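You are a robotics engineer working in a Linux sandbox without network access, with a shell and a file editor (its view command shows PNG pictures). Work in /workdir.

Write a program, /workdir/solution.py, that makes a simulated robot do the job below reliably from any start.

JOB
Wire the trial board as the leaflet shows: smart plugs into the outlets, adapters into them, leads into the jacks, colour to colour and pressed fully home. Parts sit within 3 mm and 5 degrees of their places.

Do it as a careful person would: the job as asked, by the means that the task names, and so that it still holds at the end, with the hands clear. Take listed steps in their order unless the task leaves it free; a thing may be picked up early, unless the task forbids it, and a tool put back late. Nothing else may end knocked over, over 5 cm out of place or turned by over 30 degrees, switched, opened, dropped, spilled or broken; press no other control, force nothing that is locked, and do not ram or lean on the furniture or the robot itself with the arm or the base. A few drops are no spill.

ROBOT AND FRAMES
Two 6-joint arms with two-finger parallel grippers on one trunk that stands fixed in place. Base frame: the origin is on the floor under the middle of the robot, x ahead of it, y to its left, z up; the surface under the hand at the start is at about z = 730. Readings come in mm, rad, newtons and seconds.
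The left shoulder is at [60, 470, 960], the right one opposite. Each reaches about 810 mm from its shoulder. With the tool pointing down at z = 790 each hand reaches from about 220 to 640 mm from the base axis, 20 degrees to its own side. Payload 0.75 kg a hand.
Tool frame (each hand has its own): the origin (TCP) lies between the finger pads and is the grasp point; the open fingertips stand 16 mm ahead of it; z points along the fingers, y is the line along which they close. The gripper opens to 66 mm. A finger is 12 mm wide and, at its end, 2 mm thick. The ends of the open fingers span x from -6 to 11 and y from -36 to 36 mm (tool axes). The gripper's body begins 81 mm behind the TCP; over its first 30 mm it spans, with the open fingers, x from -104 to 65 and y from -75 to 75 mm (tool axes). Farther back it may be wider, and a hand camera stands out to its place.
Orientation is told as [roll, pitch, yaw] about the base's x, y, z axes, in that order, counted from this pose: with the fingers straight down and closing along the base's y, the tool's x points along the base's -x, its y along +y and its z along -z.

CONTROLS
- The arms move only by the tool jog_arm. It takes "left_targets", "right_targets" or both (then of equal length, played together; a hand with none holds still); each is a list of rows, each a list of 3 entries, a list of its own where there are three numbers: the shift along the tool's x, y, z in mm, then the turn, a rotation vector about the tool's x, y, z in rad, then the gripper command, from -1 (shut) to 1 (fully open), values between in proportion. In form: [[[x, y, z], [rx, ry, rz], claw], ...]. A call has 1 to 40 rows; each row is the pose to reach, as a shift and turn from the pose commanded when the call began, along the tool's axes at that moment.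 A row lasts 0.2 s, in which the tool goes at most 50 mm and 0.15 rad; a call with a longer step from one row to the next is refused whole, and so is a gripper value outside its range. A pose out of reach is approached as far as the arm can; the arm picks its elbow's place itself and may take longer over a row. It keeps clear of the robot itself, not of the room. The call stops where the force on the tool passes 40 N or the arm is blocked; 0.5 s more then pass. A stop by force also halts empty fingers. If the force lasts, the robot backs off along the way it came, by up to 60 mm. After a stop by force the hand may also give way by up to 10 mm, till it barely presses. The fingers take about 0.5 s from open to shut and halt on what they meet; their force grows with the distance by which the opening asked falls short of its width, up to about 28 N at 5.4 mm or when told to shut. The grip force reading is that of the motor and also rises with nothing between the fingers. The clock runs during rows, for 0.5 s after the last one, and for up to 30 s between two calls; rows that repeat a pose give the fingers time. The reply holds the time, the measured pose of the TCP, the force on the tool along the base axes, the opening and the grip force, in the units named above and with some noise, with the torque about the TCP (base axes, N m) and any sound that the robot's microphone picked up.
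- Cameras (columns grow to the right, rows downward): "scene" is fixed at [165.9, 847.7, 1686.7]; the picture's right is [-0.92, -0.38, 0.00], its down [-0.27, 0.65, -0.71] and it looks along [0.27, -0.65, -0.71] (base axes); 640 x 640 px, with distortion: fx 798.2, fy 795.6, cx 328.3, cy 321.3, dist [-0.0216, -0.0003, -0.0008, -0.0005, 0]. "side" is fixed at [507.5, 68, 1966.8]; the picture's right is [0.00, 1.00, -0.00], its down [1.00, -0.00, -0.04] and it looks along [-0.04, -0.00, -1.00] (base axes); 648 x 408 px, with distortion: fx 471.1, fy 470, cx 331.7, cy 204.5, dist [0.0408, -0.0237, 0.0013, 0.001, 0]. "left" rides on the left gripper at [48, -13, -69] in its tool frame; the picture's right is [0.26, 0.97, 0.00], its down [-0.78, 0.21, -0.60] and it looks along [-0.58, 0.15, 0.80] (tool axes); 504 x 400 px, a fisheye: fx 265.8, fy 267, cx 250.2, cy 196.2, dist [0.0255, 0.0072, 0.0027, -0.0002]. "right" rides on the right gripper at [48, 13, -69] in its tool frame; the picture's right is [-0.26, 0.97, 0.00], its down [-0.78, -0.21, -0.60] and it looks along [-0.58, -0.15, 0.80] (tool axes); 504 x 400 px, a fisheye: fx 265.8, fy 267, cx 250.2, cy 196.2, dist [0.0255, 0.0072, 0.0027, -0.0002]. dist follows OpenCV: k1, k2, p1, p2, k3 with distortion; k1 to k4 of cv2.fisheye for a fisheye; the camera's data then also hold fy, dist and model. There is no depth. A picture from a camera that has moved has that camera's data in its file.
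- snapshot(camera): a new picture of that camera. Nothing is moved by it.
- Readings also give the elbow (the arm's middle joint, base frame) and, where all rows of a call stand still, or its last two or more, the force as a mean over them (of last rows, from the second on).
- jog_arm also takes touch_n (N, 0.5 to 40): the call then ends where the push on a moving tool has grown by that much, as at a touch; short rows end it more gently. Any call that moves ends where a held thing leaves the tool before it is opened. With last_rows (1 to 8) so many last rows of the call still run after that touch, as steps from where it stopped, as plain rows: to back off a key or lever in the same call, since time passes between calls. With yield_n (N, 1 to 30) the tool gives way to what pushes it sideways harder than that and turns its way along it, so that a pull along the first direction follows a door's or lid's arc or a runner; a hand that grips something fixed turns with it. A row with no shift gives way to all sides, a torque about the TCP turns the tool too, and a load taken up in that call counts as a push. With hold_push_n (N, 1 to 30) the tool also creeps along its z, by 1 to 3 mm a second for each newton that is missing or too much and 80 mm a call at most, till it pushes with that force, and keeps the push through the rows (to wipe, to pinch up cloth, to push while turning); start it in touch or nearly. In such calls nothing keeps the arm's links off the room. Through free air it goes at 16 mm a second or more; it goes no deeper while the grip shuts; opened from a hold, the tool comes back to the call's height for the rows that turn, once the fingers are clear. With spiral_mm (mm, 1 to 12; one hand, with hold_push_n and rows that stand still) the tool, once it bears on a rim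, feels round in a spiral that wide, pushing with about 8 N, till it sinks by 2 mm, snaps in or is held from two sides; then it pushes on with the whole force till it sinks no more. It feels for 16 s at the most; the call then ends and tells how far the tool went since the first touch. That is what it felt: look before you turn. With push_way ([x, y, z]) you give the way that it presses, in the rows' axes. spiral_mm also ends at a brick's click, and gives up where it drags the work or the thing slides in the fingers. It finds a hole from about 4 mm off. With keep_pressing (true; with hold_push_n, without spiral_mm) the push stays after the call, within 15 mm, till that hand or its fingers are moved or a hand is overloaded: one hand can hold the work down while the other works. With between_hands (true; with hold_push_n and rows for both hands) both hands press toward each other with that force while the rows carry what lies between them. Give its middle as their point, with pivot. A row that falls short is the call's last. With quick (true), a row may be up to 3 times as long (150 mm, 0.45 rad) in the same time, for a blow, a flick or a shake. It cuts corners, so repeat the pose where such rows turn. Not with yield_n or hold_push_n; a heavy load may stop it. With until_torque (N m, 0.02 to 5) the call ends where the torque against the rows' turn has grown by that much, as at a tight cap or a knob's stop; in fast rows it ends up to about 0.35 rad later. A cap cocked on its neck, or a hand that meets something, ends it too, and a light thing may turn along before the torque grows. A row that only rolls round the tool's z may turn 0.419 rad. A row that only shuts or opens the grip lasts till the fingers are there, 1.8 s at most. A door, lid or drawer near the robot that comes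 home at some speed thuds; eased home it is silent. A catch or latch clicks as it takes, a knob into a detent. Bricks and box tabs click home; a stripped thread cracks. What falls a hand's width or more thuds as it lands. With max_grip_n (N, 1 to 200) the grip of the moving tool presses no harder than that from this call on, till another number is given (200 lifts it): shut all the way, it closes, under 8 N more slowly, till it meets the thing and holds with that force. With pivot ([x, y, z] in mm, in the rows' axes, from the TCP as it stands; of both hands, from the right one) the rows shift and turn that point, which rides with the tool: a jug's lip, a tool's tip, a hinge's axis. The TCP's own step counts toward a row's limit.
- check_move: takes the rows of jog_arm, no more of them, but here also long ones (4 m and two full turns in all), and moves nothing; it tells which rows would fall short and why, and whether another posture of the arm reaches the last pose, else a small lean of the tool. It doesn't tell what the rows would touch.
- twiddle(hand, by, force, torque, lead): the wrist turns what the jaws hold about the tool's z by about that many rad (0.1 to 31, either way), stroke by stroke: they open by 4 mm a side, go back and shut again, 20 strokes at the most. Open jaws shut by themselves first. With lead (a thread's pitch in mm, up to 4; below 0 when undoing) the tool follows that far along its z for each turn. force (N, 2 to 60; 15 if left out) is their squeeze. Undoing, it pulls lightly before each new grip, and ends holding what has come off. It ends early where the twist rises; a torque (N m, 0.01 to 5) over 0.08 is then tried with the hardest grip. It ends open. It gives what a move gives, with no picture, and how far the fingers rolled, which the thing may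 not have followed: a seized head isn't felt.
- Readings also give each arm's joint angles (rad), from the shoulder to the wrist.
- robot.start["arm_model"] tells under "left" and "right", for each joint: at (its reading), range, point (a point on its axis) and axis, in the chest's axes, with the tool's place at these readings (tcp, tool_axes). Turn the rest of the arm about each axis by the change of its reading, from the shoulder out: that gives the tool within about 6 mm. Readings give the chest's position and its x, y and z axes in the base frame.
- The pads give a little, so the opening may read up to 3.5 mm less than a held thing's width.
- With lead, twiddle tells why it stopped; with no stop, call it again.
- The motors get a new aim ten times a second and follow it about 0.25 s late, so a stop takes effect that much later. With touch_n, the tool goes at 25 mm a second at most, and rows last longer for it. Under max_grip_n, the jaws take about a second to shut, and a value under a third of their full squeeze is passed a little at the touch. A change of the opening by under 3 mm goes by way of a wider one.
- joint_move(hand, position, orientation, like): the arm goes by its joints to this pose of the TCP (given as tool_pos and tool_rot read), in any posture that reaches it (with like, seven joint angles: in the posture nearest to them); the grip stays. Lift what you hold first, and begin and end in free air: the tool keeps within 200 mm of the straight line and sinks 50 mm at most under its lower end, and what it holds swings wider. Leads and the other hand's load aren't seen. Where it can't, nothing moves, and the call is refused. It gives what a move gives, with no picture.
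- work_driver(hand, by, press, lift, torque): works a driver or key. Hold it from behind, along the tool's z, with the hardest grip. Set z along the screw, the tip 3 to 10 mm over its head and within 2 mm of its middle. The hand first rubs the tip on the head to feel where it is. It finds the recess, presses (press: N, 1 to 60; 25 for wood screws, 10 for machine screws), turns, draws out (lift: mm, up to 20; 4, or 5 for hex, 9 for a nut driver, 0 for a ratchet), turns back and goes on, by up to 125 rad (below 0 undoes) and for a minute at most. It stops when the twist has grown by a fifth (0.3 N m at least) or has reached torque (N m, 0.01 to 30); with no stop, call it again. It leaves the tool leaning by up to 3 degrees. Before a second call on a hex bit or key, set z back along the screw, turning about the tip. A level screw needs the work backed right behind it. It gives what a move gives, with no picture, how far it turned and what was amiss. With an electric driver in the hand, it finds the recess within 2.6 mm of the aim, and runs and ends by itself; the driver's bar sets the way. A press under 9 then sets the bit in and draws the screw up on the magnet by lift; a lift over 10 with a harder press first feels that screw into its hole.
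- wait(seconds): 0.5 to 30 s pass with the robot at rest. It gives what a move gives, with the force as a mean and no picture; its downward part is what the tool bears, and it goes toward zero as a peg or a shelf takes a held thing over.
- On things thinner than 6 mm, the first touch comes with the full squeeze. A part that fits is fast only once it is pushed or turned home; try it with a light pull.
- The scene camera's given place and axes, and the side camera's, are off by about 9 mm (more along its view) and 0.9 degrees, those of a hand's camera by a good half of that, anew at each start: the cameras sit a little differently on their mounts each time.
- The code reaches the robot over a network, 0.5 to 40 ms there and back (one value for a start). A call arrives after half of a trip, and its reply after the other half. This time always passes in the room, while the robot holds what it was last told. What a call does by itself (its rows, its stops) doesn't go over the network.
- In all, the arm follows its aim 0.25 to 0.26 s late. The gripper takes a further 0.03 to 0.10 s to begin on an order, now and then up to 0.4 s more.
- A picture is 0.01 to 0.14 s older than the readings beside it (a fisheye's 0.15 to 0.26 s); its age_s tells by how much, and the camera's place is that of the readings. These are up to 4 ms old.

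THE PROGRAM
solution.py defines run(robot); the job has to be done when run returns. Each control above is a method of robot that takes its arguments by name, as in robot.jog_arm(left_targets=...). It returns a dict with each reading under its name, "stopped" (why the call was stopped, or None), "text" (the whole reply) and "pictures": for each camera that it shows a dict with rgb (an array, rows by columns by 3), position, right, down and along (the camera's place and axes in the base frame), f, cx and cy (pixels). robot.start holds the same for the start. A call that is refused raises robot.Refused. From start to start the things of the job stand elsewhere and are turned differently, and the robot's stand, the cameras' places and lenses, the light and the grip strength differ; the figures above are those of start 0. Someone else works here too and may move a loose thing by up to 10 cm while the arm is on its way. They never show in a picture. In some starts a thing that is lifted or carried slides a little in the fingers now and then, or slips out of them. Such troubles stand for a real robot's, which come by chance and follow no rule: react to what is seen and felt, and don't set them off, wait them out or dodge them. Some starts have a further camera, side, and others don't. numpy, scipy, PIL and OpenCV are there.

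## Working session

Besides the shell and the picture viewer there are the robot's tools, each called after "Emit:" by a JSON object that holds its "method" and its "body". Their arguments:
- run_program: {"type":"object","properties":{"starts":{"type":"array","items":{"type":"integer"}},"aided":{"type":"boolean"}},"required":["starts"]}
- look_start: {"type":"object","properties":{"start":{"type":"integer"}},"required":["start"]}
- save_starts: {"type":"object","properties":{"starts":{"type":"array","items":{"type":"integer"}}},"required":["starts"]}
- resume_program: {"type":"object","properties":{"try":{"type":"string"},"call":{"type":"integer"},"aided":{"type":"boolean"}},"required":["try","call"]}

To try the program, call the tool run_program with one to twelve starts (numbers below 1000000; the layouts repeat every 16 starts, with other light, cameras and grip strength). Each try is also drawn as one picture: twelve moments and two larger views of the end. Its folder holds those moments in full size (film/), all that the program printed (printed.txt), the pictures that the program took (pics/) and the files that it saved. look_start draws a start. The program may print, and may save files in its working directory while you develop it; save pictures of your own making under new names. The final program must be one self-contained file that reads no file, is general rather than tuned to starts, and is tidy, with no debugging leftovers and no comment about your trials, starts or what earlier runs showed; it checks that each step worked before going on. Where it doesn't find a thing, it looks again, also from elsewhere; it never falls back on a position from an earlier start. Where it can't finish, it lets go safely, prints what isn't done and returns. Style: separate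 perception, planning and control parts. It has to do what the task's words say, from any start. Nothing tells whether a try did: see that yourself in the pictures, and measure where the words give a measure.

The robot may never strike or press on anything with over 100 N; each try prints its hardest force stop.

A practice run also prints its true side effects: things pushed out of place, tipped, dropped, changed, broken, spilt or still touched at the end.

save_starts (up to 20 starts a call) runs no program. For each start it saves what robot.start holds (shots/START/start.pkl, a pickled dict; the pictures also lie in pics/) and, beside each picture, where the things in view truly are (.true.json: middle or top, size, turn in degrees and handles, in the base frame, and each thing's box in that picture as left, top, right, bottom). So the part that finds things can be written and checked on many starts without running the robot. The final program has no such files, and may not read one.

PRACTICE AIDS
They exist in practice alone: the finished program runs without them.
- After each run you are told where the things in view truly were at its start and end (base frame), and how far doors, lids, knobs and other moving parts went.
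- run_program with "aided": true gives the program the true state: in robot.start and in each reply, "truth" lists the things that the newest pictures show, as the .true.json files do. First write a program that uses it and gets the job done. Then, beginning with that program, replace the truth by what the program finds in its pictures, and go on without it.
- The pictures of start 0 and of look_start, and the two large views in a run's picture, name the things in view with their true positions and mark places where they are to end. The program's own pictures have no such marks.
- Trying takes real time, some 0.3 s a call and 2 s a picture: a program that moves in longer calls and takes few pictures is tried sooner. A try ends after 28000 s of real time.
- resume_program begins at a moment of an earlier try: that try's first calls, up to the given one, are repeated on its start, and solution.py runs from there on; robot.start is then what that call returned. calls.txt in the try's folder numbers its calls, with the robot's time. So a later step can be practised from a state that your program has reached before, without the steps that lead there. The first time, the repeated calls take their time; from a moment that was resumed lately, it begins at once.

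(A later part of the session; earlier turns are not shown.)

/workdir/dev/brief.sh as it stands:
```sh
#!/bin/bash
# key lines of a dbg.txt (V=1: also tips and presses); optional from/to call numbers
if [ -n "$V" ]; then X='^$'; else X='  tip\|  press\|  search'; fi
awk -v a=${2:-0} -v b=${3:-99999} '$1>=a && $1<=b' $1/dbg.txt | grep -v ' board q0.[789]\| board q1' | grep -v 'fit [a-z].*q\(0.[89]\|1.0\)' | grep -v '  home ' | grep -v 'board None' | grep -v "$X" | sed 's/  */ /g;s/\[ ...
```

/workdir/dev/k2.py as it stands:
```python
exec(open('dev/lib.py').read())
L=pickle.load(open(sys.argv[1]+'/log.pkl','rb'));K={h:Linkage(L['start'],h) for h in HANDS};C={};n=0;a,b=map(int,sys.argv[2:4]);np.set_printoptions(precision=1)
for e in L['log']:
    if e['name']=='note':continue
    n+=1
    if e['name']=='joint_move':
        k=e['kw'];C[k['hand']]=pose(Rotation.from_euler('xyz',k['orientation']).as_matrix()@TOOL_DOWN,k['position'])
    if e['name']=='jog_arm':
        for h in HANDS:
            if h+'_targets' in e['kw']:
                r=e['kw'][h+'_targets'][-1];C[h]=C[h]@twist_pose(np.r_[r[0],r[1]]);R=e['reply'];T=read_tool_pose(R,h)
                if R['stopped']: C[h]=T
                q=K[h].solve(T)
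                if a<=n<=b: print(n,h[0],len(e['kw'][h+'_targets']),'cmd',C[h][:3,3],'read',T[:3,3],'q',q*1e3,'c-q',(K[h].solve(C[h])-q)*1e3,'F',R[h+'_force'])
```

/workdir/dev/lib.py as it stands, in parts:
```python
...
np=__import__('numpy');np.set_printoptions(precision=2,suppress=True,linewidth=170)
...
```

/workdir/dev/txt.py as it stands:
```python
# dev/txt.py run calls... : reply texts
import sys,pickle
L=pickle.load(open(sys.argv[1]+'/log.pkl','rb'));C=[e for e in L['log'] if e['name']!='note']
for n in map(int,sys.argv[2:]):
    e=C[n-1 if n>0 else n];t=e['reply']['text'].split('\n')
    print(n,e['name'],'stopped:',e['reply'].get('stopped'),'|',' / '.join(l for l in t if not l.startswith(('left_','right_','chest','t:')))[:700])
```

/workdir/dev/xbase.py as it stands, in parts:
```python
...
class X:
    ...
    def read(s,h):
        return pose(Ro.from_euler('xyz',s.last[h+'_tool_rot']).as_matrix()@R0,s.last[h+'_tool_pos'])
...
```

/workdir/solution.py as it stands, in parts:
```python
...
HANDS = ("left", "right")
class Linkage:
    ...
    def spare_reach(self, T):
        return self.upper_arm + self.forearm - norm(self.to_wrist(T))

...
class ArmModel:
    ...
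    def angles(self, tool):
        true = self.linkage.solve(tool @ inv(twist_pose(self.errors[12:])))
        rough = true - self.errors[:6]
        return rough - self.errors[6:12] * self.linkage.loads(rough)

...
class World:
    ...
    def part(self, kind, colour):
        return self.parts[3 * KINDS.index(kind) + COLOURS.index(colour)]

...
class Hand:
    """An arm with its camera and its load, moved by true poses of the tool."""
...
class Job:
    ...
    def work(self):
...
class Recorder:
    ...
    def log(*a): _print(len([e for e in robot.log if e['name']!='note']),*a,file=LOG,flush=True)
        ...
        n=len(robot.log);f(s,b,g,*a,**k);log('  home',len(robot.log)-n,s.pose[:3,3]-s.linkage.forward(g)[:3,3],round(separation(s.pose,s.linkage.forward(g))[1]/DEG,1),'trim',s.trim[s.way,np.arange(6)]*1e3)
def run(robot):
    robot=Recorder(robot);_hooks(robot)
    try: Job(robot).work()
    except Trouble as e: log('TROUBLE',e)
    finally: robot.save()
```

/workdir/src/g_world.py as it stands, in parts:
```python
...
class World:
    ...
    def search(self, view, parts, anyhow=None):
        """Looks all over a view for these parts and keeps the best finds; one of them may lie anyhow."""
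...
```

```bash
cd /workdir; awk '$1>=255 && $1<=308' runs/014_start0/dbg.txt | grep  'home\|board' | cut -c1-120 | sed 's/  */ /g' | head -30; python3 dev/k2.py runs/014_start0 276 310 | sed 's/  */ /g;s/ q \[[^]]*\]//'; python3 dev/txt.py runs/014_start0 280 2>&1 | head -5 | cut -c1-600
```

```text
257 home 2 [ 1.6 -0.9 1.6] 0.2 trim [ -2.5 12.3 15.1 23.6 -3.6 -11.7]
264 board q0.93 n92 s1
267 home 3 [-1.1 -0.4 0.2] 0.5 trim [-0.2 22.9 3.1 8.8 0.3 -1.3]
268 board q0.94 n179 s0
271 home 3 [-0.3 0.1 1.1] 0.4 trim [-1.4 25.1 -1.4 6.9 6.9 -7.1]
272 board q0.94 n162 s0
274 board q0.92 n165 s0
277 board q0.94 n177 s0
279 board q0.94 n176 s0
284 board q0.94 n163 s1
288 home 2 [-0.4 0.2 -0.6] 0.2 trim [-1.3 21.6 4.3 4. 0.2 -2.3]
293 board q0.94 n142 s0
296 board q0.95 n151 s0
298 board q0.95 n151 s0
300 board q0.95 n179 s0
302 board q0.93 n246 s0
304 board q0.94 n249 s0
306 board q0.96 n302 s1
276 l 9 cmd [494.1 105.8 798.5] read [504.6 95.9 832.2] c-q [ 1. 48.7 18.3 -3.2 10.2 -1.9] F [13.1, -13.0, 20.5]
278 l 6 cmd [488.4 109.8 786.4] read [504.6 96.1 832.1] c-q [-1. 61.9 34.2 -2.8 9.1 -0.4] F [17.8, -16.5, 26.8]
280 l 5 cmd [504.3 96. 832.1] read [504.3 96. 832.1] c-q [0. 0. 0. 0. 0. 0.] F [-0.6, 0.4, 1.6]
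281 l 5 cmd [502.9 99.8 821.3] read [504.3 96. 832.2] c-q [ 1.6 18.3 1. 4.6 4.1 -5.8] F [-13.8, 11.4, 1.8]
282 l 3 cmd [502.9 99.8 821.3] read [503.6 98.2 828.8] c-q [ 1.4 12.3 1.4 -0.3 -2.7 -2.4] F [-11.1, 9.8, 2.2]
283 l 8 cmd [494.8 91.4 904.3] read [495.1 93.5 889.5] c-q [ -1.7 -21.4 -9.2 -4.6 12.3 -2.5] F [13.7, -12.7, -3.1]
285 l 2 cmd [495.4 94.1 903.2] read [495.3 95.3 890.7] c-q [ -3.3 -26.5 9.7 6.5 -7.8 -8.2] F [18.5, -17.4, -0.5]
287 l 6 cmd [497.7 99.4 844.7] read [496.2 99.3 850.6] c-q [ 1.2 15.4 -8.6 2.4 -1.5 -2.9] F [-13.1, 12.1, 2.0]
288 l 8 cmd [500.2 95.9 849.7] read [498.3 96. 855. ] c-q [ 0.7 15.1 -9.7 5. -1.8 -4.3] F [-15.0, 14.0, 0.1]
290 l 7 cmd [504.7 93.4 825.5] read [504.4 93.1 831.5] c-q [ 0.8 13.2 -5.2 0.1 -1.2 1.8] F [-16.5, 16.0, 0.7]
291 l 3 cmd [504.7 93.4 825.5] read [505.1 94.5 831.7] c-q [-0.8 12.7 -3.5 -2.7 -5.5 3.3] F [-13.2, 12.2, 3.1]
294 l 5 cmd [507.9 90.5 858. ] read [504.7 95.4 831.7] c-q [ -0.5 -48.8 7.8 -4.8 -11.8 4.7] F [19.0, -18.7, -8.4]
295 l 10 cmd [499.5 96.7 835.7] read [504.4 96.6 831.6] c-q [ -4.9 -14.4 11.6 -4.2 11.1 -3.1] F [21.4, -17.8, -0.7]
297 l 6 cmd [494.2 100.1 823.2] read [503.9 97. 831.7] c-q [-5.8 7.9 9. -8.6 28.4 3. ] F [14.6, -10.2, 0.2]
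299 l 5 cmd [490.4 102.5 813.3] read [502.4 97.6 832.7] c-q [ -5. 26.9 10. -12. 27.6 8.1] F [-0.4, 4.4, 1.3]
301 l 3 cmd [491. 101.1 810. ] read [502.9 96.7 832.7] c-q [ -4.5 34.9 7.4 -13. 24.4 7.7] F [-3.0, 7.5, 3.8]
303 l 3 cmd [494.7 98.6 811.7] read [503.8 95.7 832.1] c-q [-4.6 37.7 -4.9 -7. 23.9 5.9] F [-12.4, 12.8, 5.7]
305 l 3 cmd [497.5 98.1 808.1] read [506. 94.1 831.3] c-q [-2.4 27.7 25. -5.7 -1.8 4.4] F [-15.0, 14.5, 8.0]
307 l 21 cmd [510.5 87.9 863.3] read [508. 93.7 842.4] c-q [ -3. -36.2 1.1 -5. -9.7 0.2] F [-8.6, 9.3, -7.4]
308 l 3 cmd [510.5 87.9 863.3] read [508.6 91.5 845.2] c-q [ -3.1 -38.5 15.4 1.6 -12.8 -1.6] F [-3.8, 2.6, -4.8]
309 l 6 cmd [497.6 89.3 904.6] read [498.5 90.3 890.3] c-q [ -3.6 -29.6 9.1 4.1 -1.2 -2. ] F [19.3, -18.2, 0.3]
280 jog_arm stopped: stopped in row 4 (left hand): the force on the tool passed its limit at 40 N (the readings are from after the stop); the commanded pose is now the measured one | left joints allow a turn about the tool's z of: [3.84, -2.094] / stops so far: 2, the hardest at 40 N / stopped in row 4 (left hand): the force on the tool passed its limit at 40 N (the readings are from after the stop); the commanded pose is now the measured one
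```

```bash
cd /workdir; ls runs/014_start0; cat > dev/replay.py <<'E'
# usage: exec after setting RUN, STOP; leaves job J at that call (needs the same solution.py as the run's)
import sys,pickle,os,traceback
class Stop(BaseException): pass
class Player:
    class Refused(Exception): pass
    def __init__(s,run,stop):
        L=pickle.load(open(run+'/log.pkl','rb'));s.start=L['start'];s.calls=[e for e in L['log'] if e['name']!='note'];s.n=0;s.stop=stop
    def __getattr__(s,name):
        def g(**kw):
            if s.n>=s.stop: raise Stop()
            e=s.calls[s.n];s.n+=1
            assert e['name']==name,(s.n,e['name'],name)
            return e['reply']
        return g
E
cat > /tmp/a.py <<'E'
exec(open('dev/lib.py').read());exec(open('dev/replay.py').read())
P=Player('runs/014_start5',383);J=Job(P)
f=Hand.angles_for
def g(s,t):
    try: return f(s,t)
    except Trouble: traceback.print_stack(limit=4);print(t,s.arm.aim,s.model.angles(t),s.model.linkage.spare_reach(t),s.grasp,np.linalg.det(s.grasp));raise Stop()
Hand.angles_for=g
t=time.time()
try:J.work()
except Stop:print(P.n,time.time()-t)
E
timeout 550 python3 /tmp/a.py 2>&1 | tail -30
```

```text
calls.txt
dbg.txt
film
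film.png
log.pkl
pics
printed.txt
solution.py
  File "/workdir/src/m_job.py", line 181, in insert
    hand.let_go()
  File "/workdir/src/l_hand.py", line 67, in let_go
    self.glide(self.model.tool(self.arm.aim) @ shift(z=-APPROACH))
  File "/workdir/src/l_hand.py", line 45, in glide
    self.arm.move([self.angles_for(blend(start, tool, (i + 1) / count)) for i in range(count)], pace)
  File "/tmp/a.py", line 6, in g
    except Trouble: traceback.print_stack(limit=4);print(t,s.arm.aim,s.model.angles(t),s.model.linkage.spare_reach(t),s.grasp,np.linalg.det(s.grasp));raise Stop()
stopped in row 3 (left hand): the force on the tool passed its limit at 40 N (the readings are from after the stop); the commanded pose is now the measured one
[[ -1.    -0.01  -0.02 501.12]
 [ -0.01   1.     0.07  91.1 ]
 [  0.02   0.07  -1.   877.48]
 [  0.     0.     0.     1.  ]] [-0.71  1.3   0.31  0.02  1.58 -0.75] [-0.72  1.38 -0.01  0.02  1.82 -0.75] -0.06773340171389464 [[-1.   -0.02 -0.05  3.1 ]
 [-0.02  1.    0.04 -0.39]
 [ 0.05  0.04 -1.   24.05]
 [ 0.    0.    0.    1.  ]] 0.9999999999999807
382 142.17043328285217
```

```bash
cd /workdir; cat > dev/presses.py <<'E'
import sys,re
for run in sys.argv[1:]:
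    o=None;seen={}
    for l in open(run+'/dbg.txt'):
        w=l.split()
        if w[1]=='INSERT':
            name=w[2][0]+w[3][0].upper()+(w[5] if w[3]!='adapter' else w[4])[0];seen[name]=seen.get(name,0)+1;o=f"{run[-2:]} {name}:";s0=None;pr=None;n0=int(w[0]);tips=0;P={'S':16,'A':16,'B':9.7}[name[1]]
        elif o and w[1]=='press': pr=w[2]
        elif o and w[1]=='tip':
            m=re.search(r'tip \[(.*?)\] d (\S+) rot \[(.*?)\] F \[(.*?)\] snaps (\d+)',l);s=int(m[5]);s0=s if s0 is None else s0;F=list(map(float,m[4].split()));r=list(map(float,m[3].split()))
            if pr is None: tips+=1;last=f" {tips}t[{','.join(m[1].split())}]{m[2]}"
            else: o+=last+f" |{pr}:{float(m[2])+P:.1f} F{F[0 if name[1]=='B' else 2]:.0f}{f' r{r[0]:.0f},{r[1]:.0f}' if max(map(abs,r[:2]))>1 else ''}{'!' if s>s0 else ''}";last=''
            s0=s
        elif o and w[1]=='PRINT': o+=' <'+('40N' if '40 N' in l else ' '.join(w[2:])[-28:])+'>'
        elif o and w[1] in('SEAT','PICK','LOCATE'):
            if w[1]=='SEAT': o+=' => '+re.sub(' +',' ',l[l.index('['):]).strip().replace(' seated snapped','')
            if seen[name]<3: print(o)
            o=None
E
python3 dev/presses.py runs/014_start[0135] | cut -c1-230
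```

```text
t0 bSr: 8t[0.,-0.]-3.3 |12:4.4 F16 |19:2.0 F19 |25:0.2 F24! => [-0.1 0. 0.1] [ 0.4 0.1 -0.1]
t0 rSl: 5t[-0.2,0.]-4.1 |12:1.9 F14 |19:1.2 F18! |25:0.6 F20 => [-0.2 -0. 0.5] [-0.1 -0.1 0. ]
t0 gSl: 6t[0.3,0.1]-3.9 |12:4.7 F17 |19:0.8 F20! |25:0.8 F23 |28:0.7 F26 => [-0.2 0.1 0.2] [-0. 0.4 0.3]
t0 bAr: 7t[0.1,-0.2]-3.2 |12:2.2 F16! |19:1.6 F22 |25:1.6 F26 |28:1.6 F28 |28:1.5 F26 |31:1.6 F30 => [-1.1 -0.3 1.6] [ 0.5 0.6 -0. ]
t0 rAl: 3t[-0.4,0.]-2.3 |12:1.9 F15! |19:1.5 F21 <40N> => [-1.1 -0. 1.8] [-0.6 0.4 -0.1]
t0 gAl: 4t[-0.2,0.]-3.8 |12:1.9 F20! |19:1.8 F27 <40N> => [-0.1 -0.2 2.1] [-0.3 -0.3 0.2] NOT SEATED snapped
t0 gAl: 1t[-0.5,-0.8]-13.8 |12:2.4 F-1 |19:2.4 F0 |25:3.3 F1 r-1,-2 |28:2.9 F4 r-0,-2 |28:3.0 F6 r0,-2 |31:2.2 F8 r2,1 < out of the left arm's reach>
t1 bSl: 6t[-0.1,0.]-3.6 |12:4.4 F18 |19:2.7 F18 |25:1.9 F20 r-1,-2 |28:1.9 F22 r-0,-2 |28:1.4 F25 r0,-2! |31:0.2 F25 => [-0.3 0.1 0.2] [ 0.2 0.5 -0.1]
t1 rSl: 4t[-0.6,0.1]-2.5 |12:4.5 F16 |19:2.4 F19 |25:1.3 F21 r-0,-1! |28:1.3 F23 r-0,-1 |28:0.1 F22 => [-0.2 -0.1 -0.1] [-0.1 0.3 0.1]
t1 gSl: 5t[-0.3,-0.2]-3.5 |12:4.3 F18 |19:0.9 F22! |25:0.4 F22 => [-0.4 -0.2 0.1] [-0.1 0.4 0.1]
t1 bAl: 6t[-1.,0.1]-3.4 |12:1.7 F16! |19:1.5 F22 <40N> => [-0.9 -0. 1.4] [-0.3 0.1 -0. ]
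t1 rAl: 6t[-0.8,-0.1]-3.0 |12:4.4 F20 |19:3.8 F22 |25:3.4 F22 |28:3.1 F28 |28:2.8 F27! <40N> => [-0.2 -0. 3.3] [-0.1 3.3 0.2] NOT SEATED snapped
t1 rAl: 1t[-1.,1.1]-12.6 |12:3.0 F17 r1,2 |19:2.4 F24 r0,2 <40N> => [-0. 0. 2.8] [-0.1 3.2 -0.3] NOT SEATED snapped
t3 bSr: 3t[-0.4,0.1]-3.8 |12:8.6 F5 |19:6.6 F8 |25:5.4 F14 |28:4.5 F17 |28:4.4 F17 |31:4.2 F15 r0,-1 => [-0.4 -0.1 4.1] [ 0.2 -1.9 -0.3] NOT SEATED NO SNAP
t3 bSr: 1t[0.2,0.1]-11.7 |12:4.1 F16 |19:0.3 F18! => [-0.1 0.1 0.1] [ 0.4 0.3 -0.6]
t3 rSl: 6t[-0.3,0.5]-2.9 |12:4.0 F14 |19:2.9 F19 |25:1.6 F20 r-1,-2 |28:1.7 F21 r-1,-2 |28:0.2 F22! <40N> => [-0.1 0.1 -0. ] [-0.1 0.1 -0. ]
t3 bAr: 4t[-0.1,0.1]-4.0 |12:1.6 F15! |19:1.5 F20 <40N> => [-0.9 -0.1 1.5] [ 0.5 0.1 -0.1]
t3 rAl: 6t[-1.2,-0.5]-2.7 |12:2.4 F15! |19:1.9 F20 |25:1.9 F21 |28:1.9 F22 |28:1.9 F23 |31:1.8 F25 <40N> => [-1.2 0.3 2.2] [-0. -0.6 -0.3] NOT SEATED snapped
t3 rAl: 1t[-0.9,0.9]-14.0 |12:2.1 F13 |19:1.5 F22 <40N> => [-0.5 0.1 1.7] [-0.4 -0.5 0.2]
t3 gAl: 5t[-1.1,0.1]-2.5 |12:2.1 F12! |19:2.0 F16 |25:2.0 F20 |28:2.3 F22 |28:2.2 F23 |31:2.3 F24 => [-0.7 -0.2 2.3] [ 0.5 -0.7 -0.2] NOT SEATED snapped
t3 gAl: 1t[-0.9,0.5]-14.1 |12:1.8 F16 |19:1.7 F25 |25:1.7 F26 <40N> => [-0.9 -0.1 2.1] [ 0.1 -0.5 0.6] NOT SEATED snapped
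t5 bSr: 6t[-0.2,0.1]-4.6 |12:1.7 F14 |19:1.0 F19! |25:0.8 F19 |28:0.6 F21 => [-0.3 0.1 0.7] [-0.1 -0.4 0. ]
t5 rSl: 6t[0.,0.1]-4.5 |12:4.0 F17 r-0,1 |19:0.2 F21! => [-0.1 0.1 0.1] [-0.1 0.3 0.4]
t5 gSl: 4t[0.2,-0.1]-3.3 |12:4.5 F18 |19:0.7 F20! |25:0.6 F22 => [-0.2 0.1 0.1] [-0.1 0.5 0. ]
t5 bAr: 4t[0.9,0.5]-3.2 |12:1.4 F14! |19:1.4 F20 |25:1.9 F24 |28:1.7 F25 |28:1.7 F23 |31:1.7 F26 => [-1.1 0.4 1.7] [ 0. 0.3 -0. ]
t5 rAl: 15t[-0.4,-0.2]-3.4 |12:5.1 F17 |19:1.4 F23! |25:1.5 F22 |28:1.6 F23 |28:1.5 F24 |31:1.7 F24 => [-1.3 -0.3 1.7] [0.3 0.4 0. ]
t5 gAl: 8t[-0.3,-0.4]-3.4 |12:1.7 F17! |19:1.7 F23 |25:1.8 F24 <40N> => [-0.4 -0.1 2. ] [-0.4 -0.3 -0.1] NOT SEATED snapped
t5 gAl: 1t[-0.6,-0.2]-14.2 |12:1.9 F21 |19:1.8 F23 |25:1.7 F25 |28:1.9 F25 |28:1.7 F24 |31:1.8 F25 => [-0.4 -0.8 2.1] [ 0.7 -0.2 0.8] NOT SEATED snapped
```

```bash
cd /workdir; awk '$1>=150 && $1<=182' runs/014_start3/dbg.txt | grep 'fit' | cut -c1-120 | sed 's/  */ /g' | head -14; python3 dev/crop.py runs/014_start3 4 300 161 172 180 192 212 232 167 169
```

```text
151 fit green smart plug q1.00 n148 sup0.34 x1 d [ 0.3 0.7 -0.3] [ 0.4 -0. -0. ]
155 fit green smart plug q0.89 n191 sup0.26 x1 d [ 1. -1.3 -0.3] [-0.2 0.2 0.1]
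157 fit green smart plug q0.74 n188 sup0.27 x2 d [-0. -0.1 -0. ] [-0.2 0. 0.1]
161 fit FAILED green smart plug q0.60 n184 sup0.29 x3 d [0.2 0. 0.1] [ 0. -0.4 -0.1]
165 fit green smart plug q0.75 n187 sup0.27 x2 d [ 0. -0. 0.] [-0.1 -0. -0. ]
168 fit green smart plug q0.70 n165 sup0.27 x3 d [-0.1 -0. -0. ] [-0.1 0.2 0. ]
172 fit FAILED green smart plug q0.59 n185 sup0.31 x3 d [0.4 0. 0.1] [ 0.1 -0.6 -0.1]
176 fit green smart plug q0.81 n201 sup0.25 x2 d [-0.1 0.1 0. ] [0.1 0.1 0.1]
180 fit FAILED green smart plug q0.59 n185 sup0.30 x3 d [0.4 0. 0.1] [ 0. -0.7 -0.2]
```

View /workdir/v/a.png

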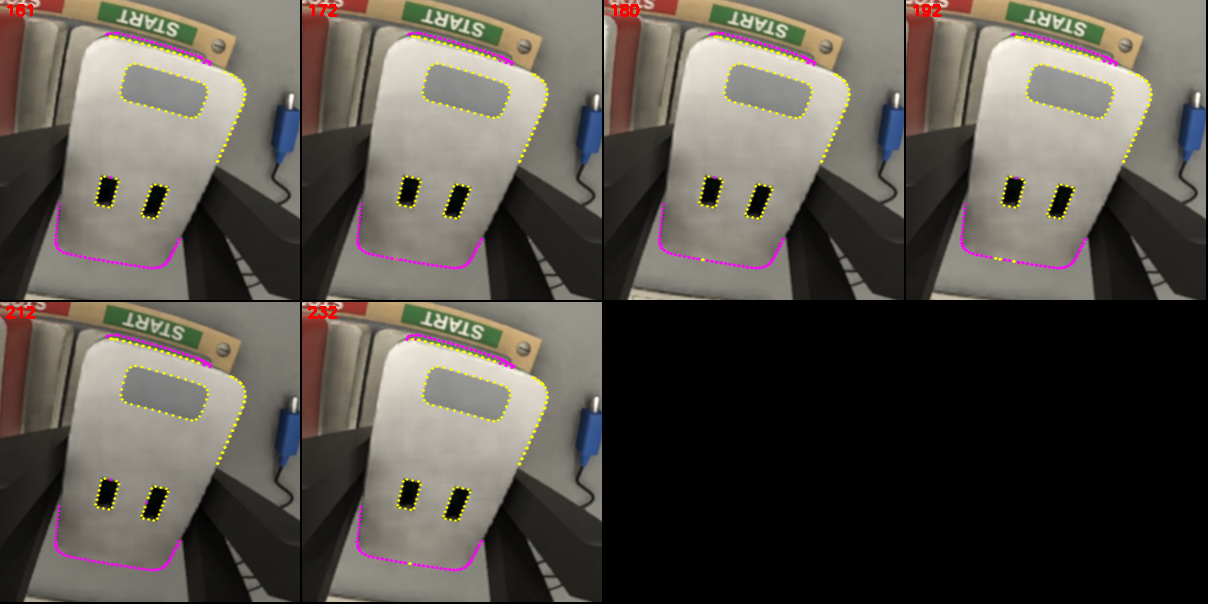

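```bash
cd /workdir; cat > dev/state.py <<'E'
def get_state(J,start):
    import copy
    def plain(o,skip=()): return {k:v for k,v in o.__dict__.items() if k not in skip and (isinstance(v,(np.ndarray,float,int,bool,list,type(None),np.generic)) and k not in('load',))}
    C=J.world.calibration
    s=dict(start);s['pictures']={h:{**start['pictures'][h],'rgb':np.zeros((1,1,3),np.uint8)} for h in HANDS};s.pop('truth',None)
    return copy.deepcopy(dict(start=s,cal=plain(C),errors={h:C.arms[h].errors for h in HANDS},parts=[plain(p) for p in J.world.parts],
        hands={h:dict(hand=plain(H),arm=plain(H.arm),eye=plain(H.eye),load=H.load and J.world.parts.index(H.load)) for h,H in J.hands.items()}))
def from_state(robot,S):
    robot.start=S['start'];J=Job(robot);C=J.world.calibration;C.__dict__.update(S['cal'])
    for p,d in zip(J.world.parts,S['parts']): p.__dict__.update(d)
    for h,H in J.hands.items():
        d=S['hands'][h];C.arms[h].errors=S['errors'][h];H.__dict__.update(d['hand']);H.arm.__dict__.update(d['arm']);H.eye.__dict__.update(d['eye']);H.load=None if d['load'] is None else J.world.parts[d['load']]
    return J
E
cat > dev/ckpt_old.py <<'E'
# replays a run with its own solution.py and saves the state when the given part's install begins
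import sys,pickle
run,index=sys.argv[1],int(sys.argv[2])
exec(open(run+'/solution.py').read().split('def run(robot)')[0]);exec(open('/workdir/dev/replay.py').read());exec(open('/workdir/dev/state.py').read())
R=sys.argv[1];P=Player(R,99999);J=Job(P);f=Job.install
def g(s,part):
    pickle.dump(get_state(s,P.start),open(f'{R}/ckpt_{P.n}.pkl','wb'));print(part.name,P.n,flush=True)
    if s.world.parts.index(part)==index: raise Stop()
    f(s,part)
Job.install=g
try:J.work()
except Stop:pass
E
(timeout 500 python3 dev/ckpt_old.py runs/014_start5 6 | grep -v stopped > /tmp/o1 2>&1 & timeout 500 python3 dev/ckpt_old.py runs/014_start1 3 > /tmp/o2 2>&1; wait); cat /tmp/o1 /tmp/o2 | cut -c1-100; ls -la runs/014_start5/*.pkl | tail -3
```

```text
blue smart plug 20
red smart plug 62
green smart plug 114
blue adapter 162
red adapter 215
green adapter 286
a pose is out of the left arm's reach
blue barrel plug 406
blue smart plug 16
red smart plug 77
green smart plug 128
blue adapter 175
-rw-r--r-- 1 agent agent     48538 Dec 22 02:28 runs/014_start5/ckpt_406.pkl
-rw-r--r-- 1 agent agent     32130 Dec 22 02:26 runs/014_start5/ckpt_62.pkl
-rw-r--r-- 1 agent agent 105162466 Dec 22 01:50 runs/014_start5/log.pkl
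```

```bash
cd /workdir; for r in runs/014_start[0135]; do awk '/INSERT/{p=$3" "$4;pr=0} /press/{pr=1} /  tip/{if(!pr){match($0,/ d [-0-9.]+/);d=substr($0,RSTART+3,RLENGTH-3)+0; if(d<0.8&&d>-2.2) print p,$0}}' $r/dbg.txt; done | sed 's/  */ /g' | cut -c1-110; V=1 dev/brief.sh runs/014_start5 224 270 | grep tip | cut -c1-40 | paste - - -
```

```text
blue smart 39 tip [0.6 2.8] d -0.3 rot [ 0.5 -0.5 0.6] F [3.2 5.2 7.9] snaps 0
blue adapter 203 tip [0.6 0.5] d -1.0 rot [ 0.4 -0.1 0.1] F [ -8.2 -10.1 6.7] snaps 1
red smart 104 tip [-1.6 1.4] d 0.3 rot [ 0.4 -0. 0.3] F [-11. 14.6 1.6] snaps 0
green smart 208 tip [-1.7 1.6] d 0.1 rot [ 0.6 0.6 -0.1] F [-11.2 9.8 1.5] snaps 1
green smart 252 tip [-1.8 1.2] d -0.5 rot [ 0.4 0.3 -0.1] F [-15. 12.7 2.3] snaps 1
red smart 99 tip [-1.4 1.6] d -0.4 rot [0.6 0.5 0.2] F [-4.4 5. 2.8] snaps 0
red adapter 240 tip [-0.1 -0.6] d -1.4 rot [ 0.3 -0.3 -0.2] F [ 1.4 -2.7 8.5] snaps 2
red adapter 249 tip [-0.5 0.8] d 0.3 rot [0.4 0.1 0.1] F [-1. 0.4 2.9] snaps 2
red adapter 251 tip [-0.2 -0.5] d -1.3 rot [ 0.3 -0.3 -0.3] F [ 3.4 -5.4 7.2] snaps 2
red adapter 255 tip [0.3 0.9] d 0.4 rot [0.3 0.1 0.2] F [-2.2 3.7 3.5] snaps 2
red adapter 257 tip [ 0.2 -0.8] d -0.9 rot [ 0.1 -0.6 -0. ] F [ 4.1 -5.3 8.1] snaps 2
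green adapter 310 tip [-0.1 -0.8] d -1.0 rot [ 0.2 -0.3 -0.4] F [ 2.2 -2.3 10.3] snaps 3
226 tip [0.4 -2.] d 18.1 rot [0.1 -0.2 -	230 tip [-0.7 1.3] d 3.0 rot [0.2 0.1 0.	234 tip [-0.8 -0.6] d 2.5 rot [0.3 0.1 -
238 tip [-0.4 -0.1] d 2.5 rot [0.1 0 -0.	240 tip [-0.1 -0.6] d -1.4 rot [0.3 -0.3	243 tip [-1. -0.4] d 1.7 rot [-0.2 0.3 -
245 tip [-0.2 -0.4] d 1.8 rot [0 0.2 -0.	249 tip [-0.5 0.8] d 0.3 rot [0.4 0.1 0.	251 tip [-0.2 -0.5] d -1.3 rot [0.3 -0.3
255 tip [0.3 0.9] d 0.4 rot [0.3 0.1 0.2	257 tip [0.2 -0.8] d -0.9 rot [0.1 -0.6 	261 tip [-0.6 -0.2] d 1.5 rot [0 -0.1 -0
263 tip [-1. 0.9] d 1.7 rot [0.4 0.4 -0.	267 tip [-0.4 0.5] d 2.7 rot [0.1 -0.1 0	269 tip [-0.4 -0.2] d -3.4 rot [0.2 -0.2
```

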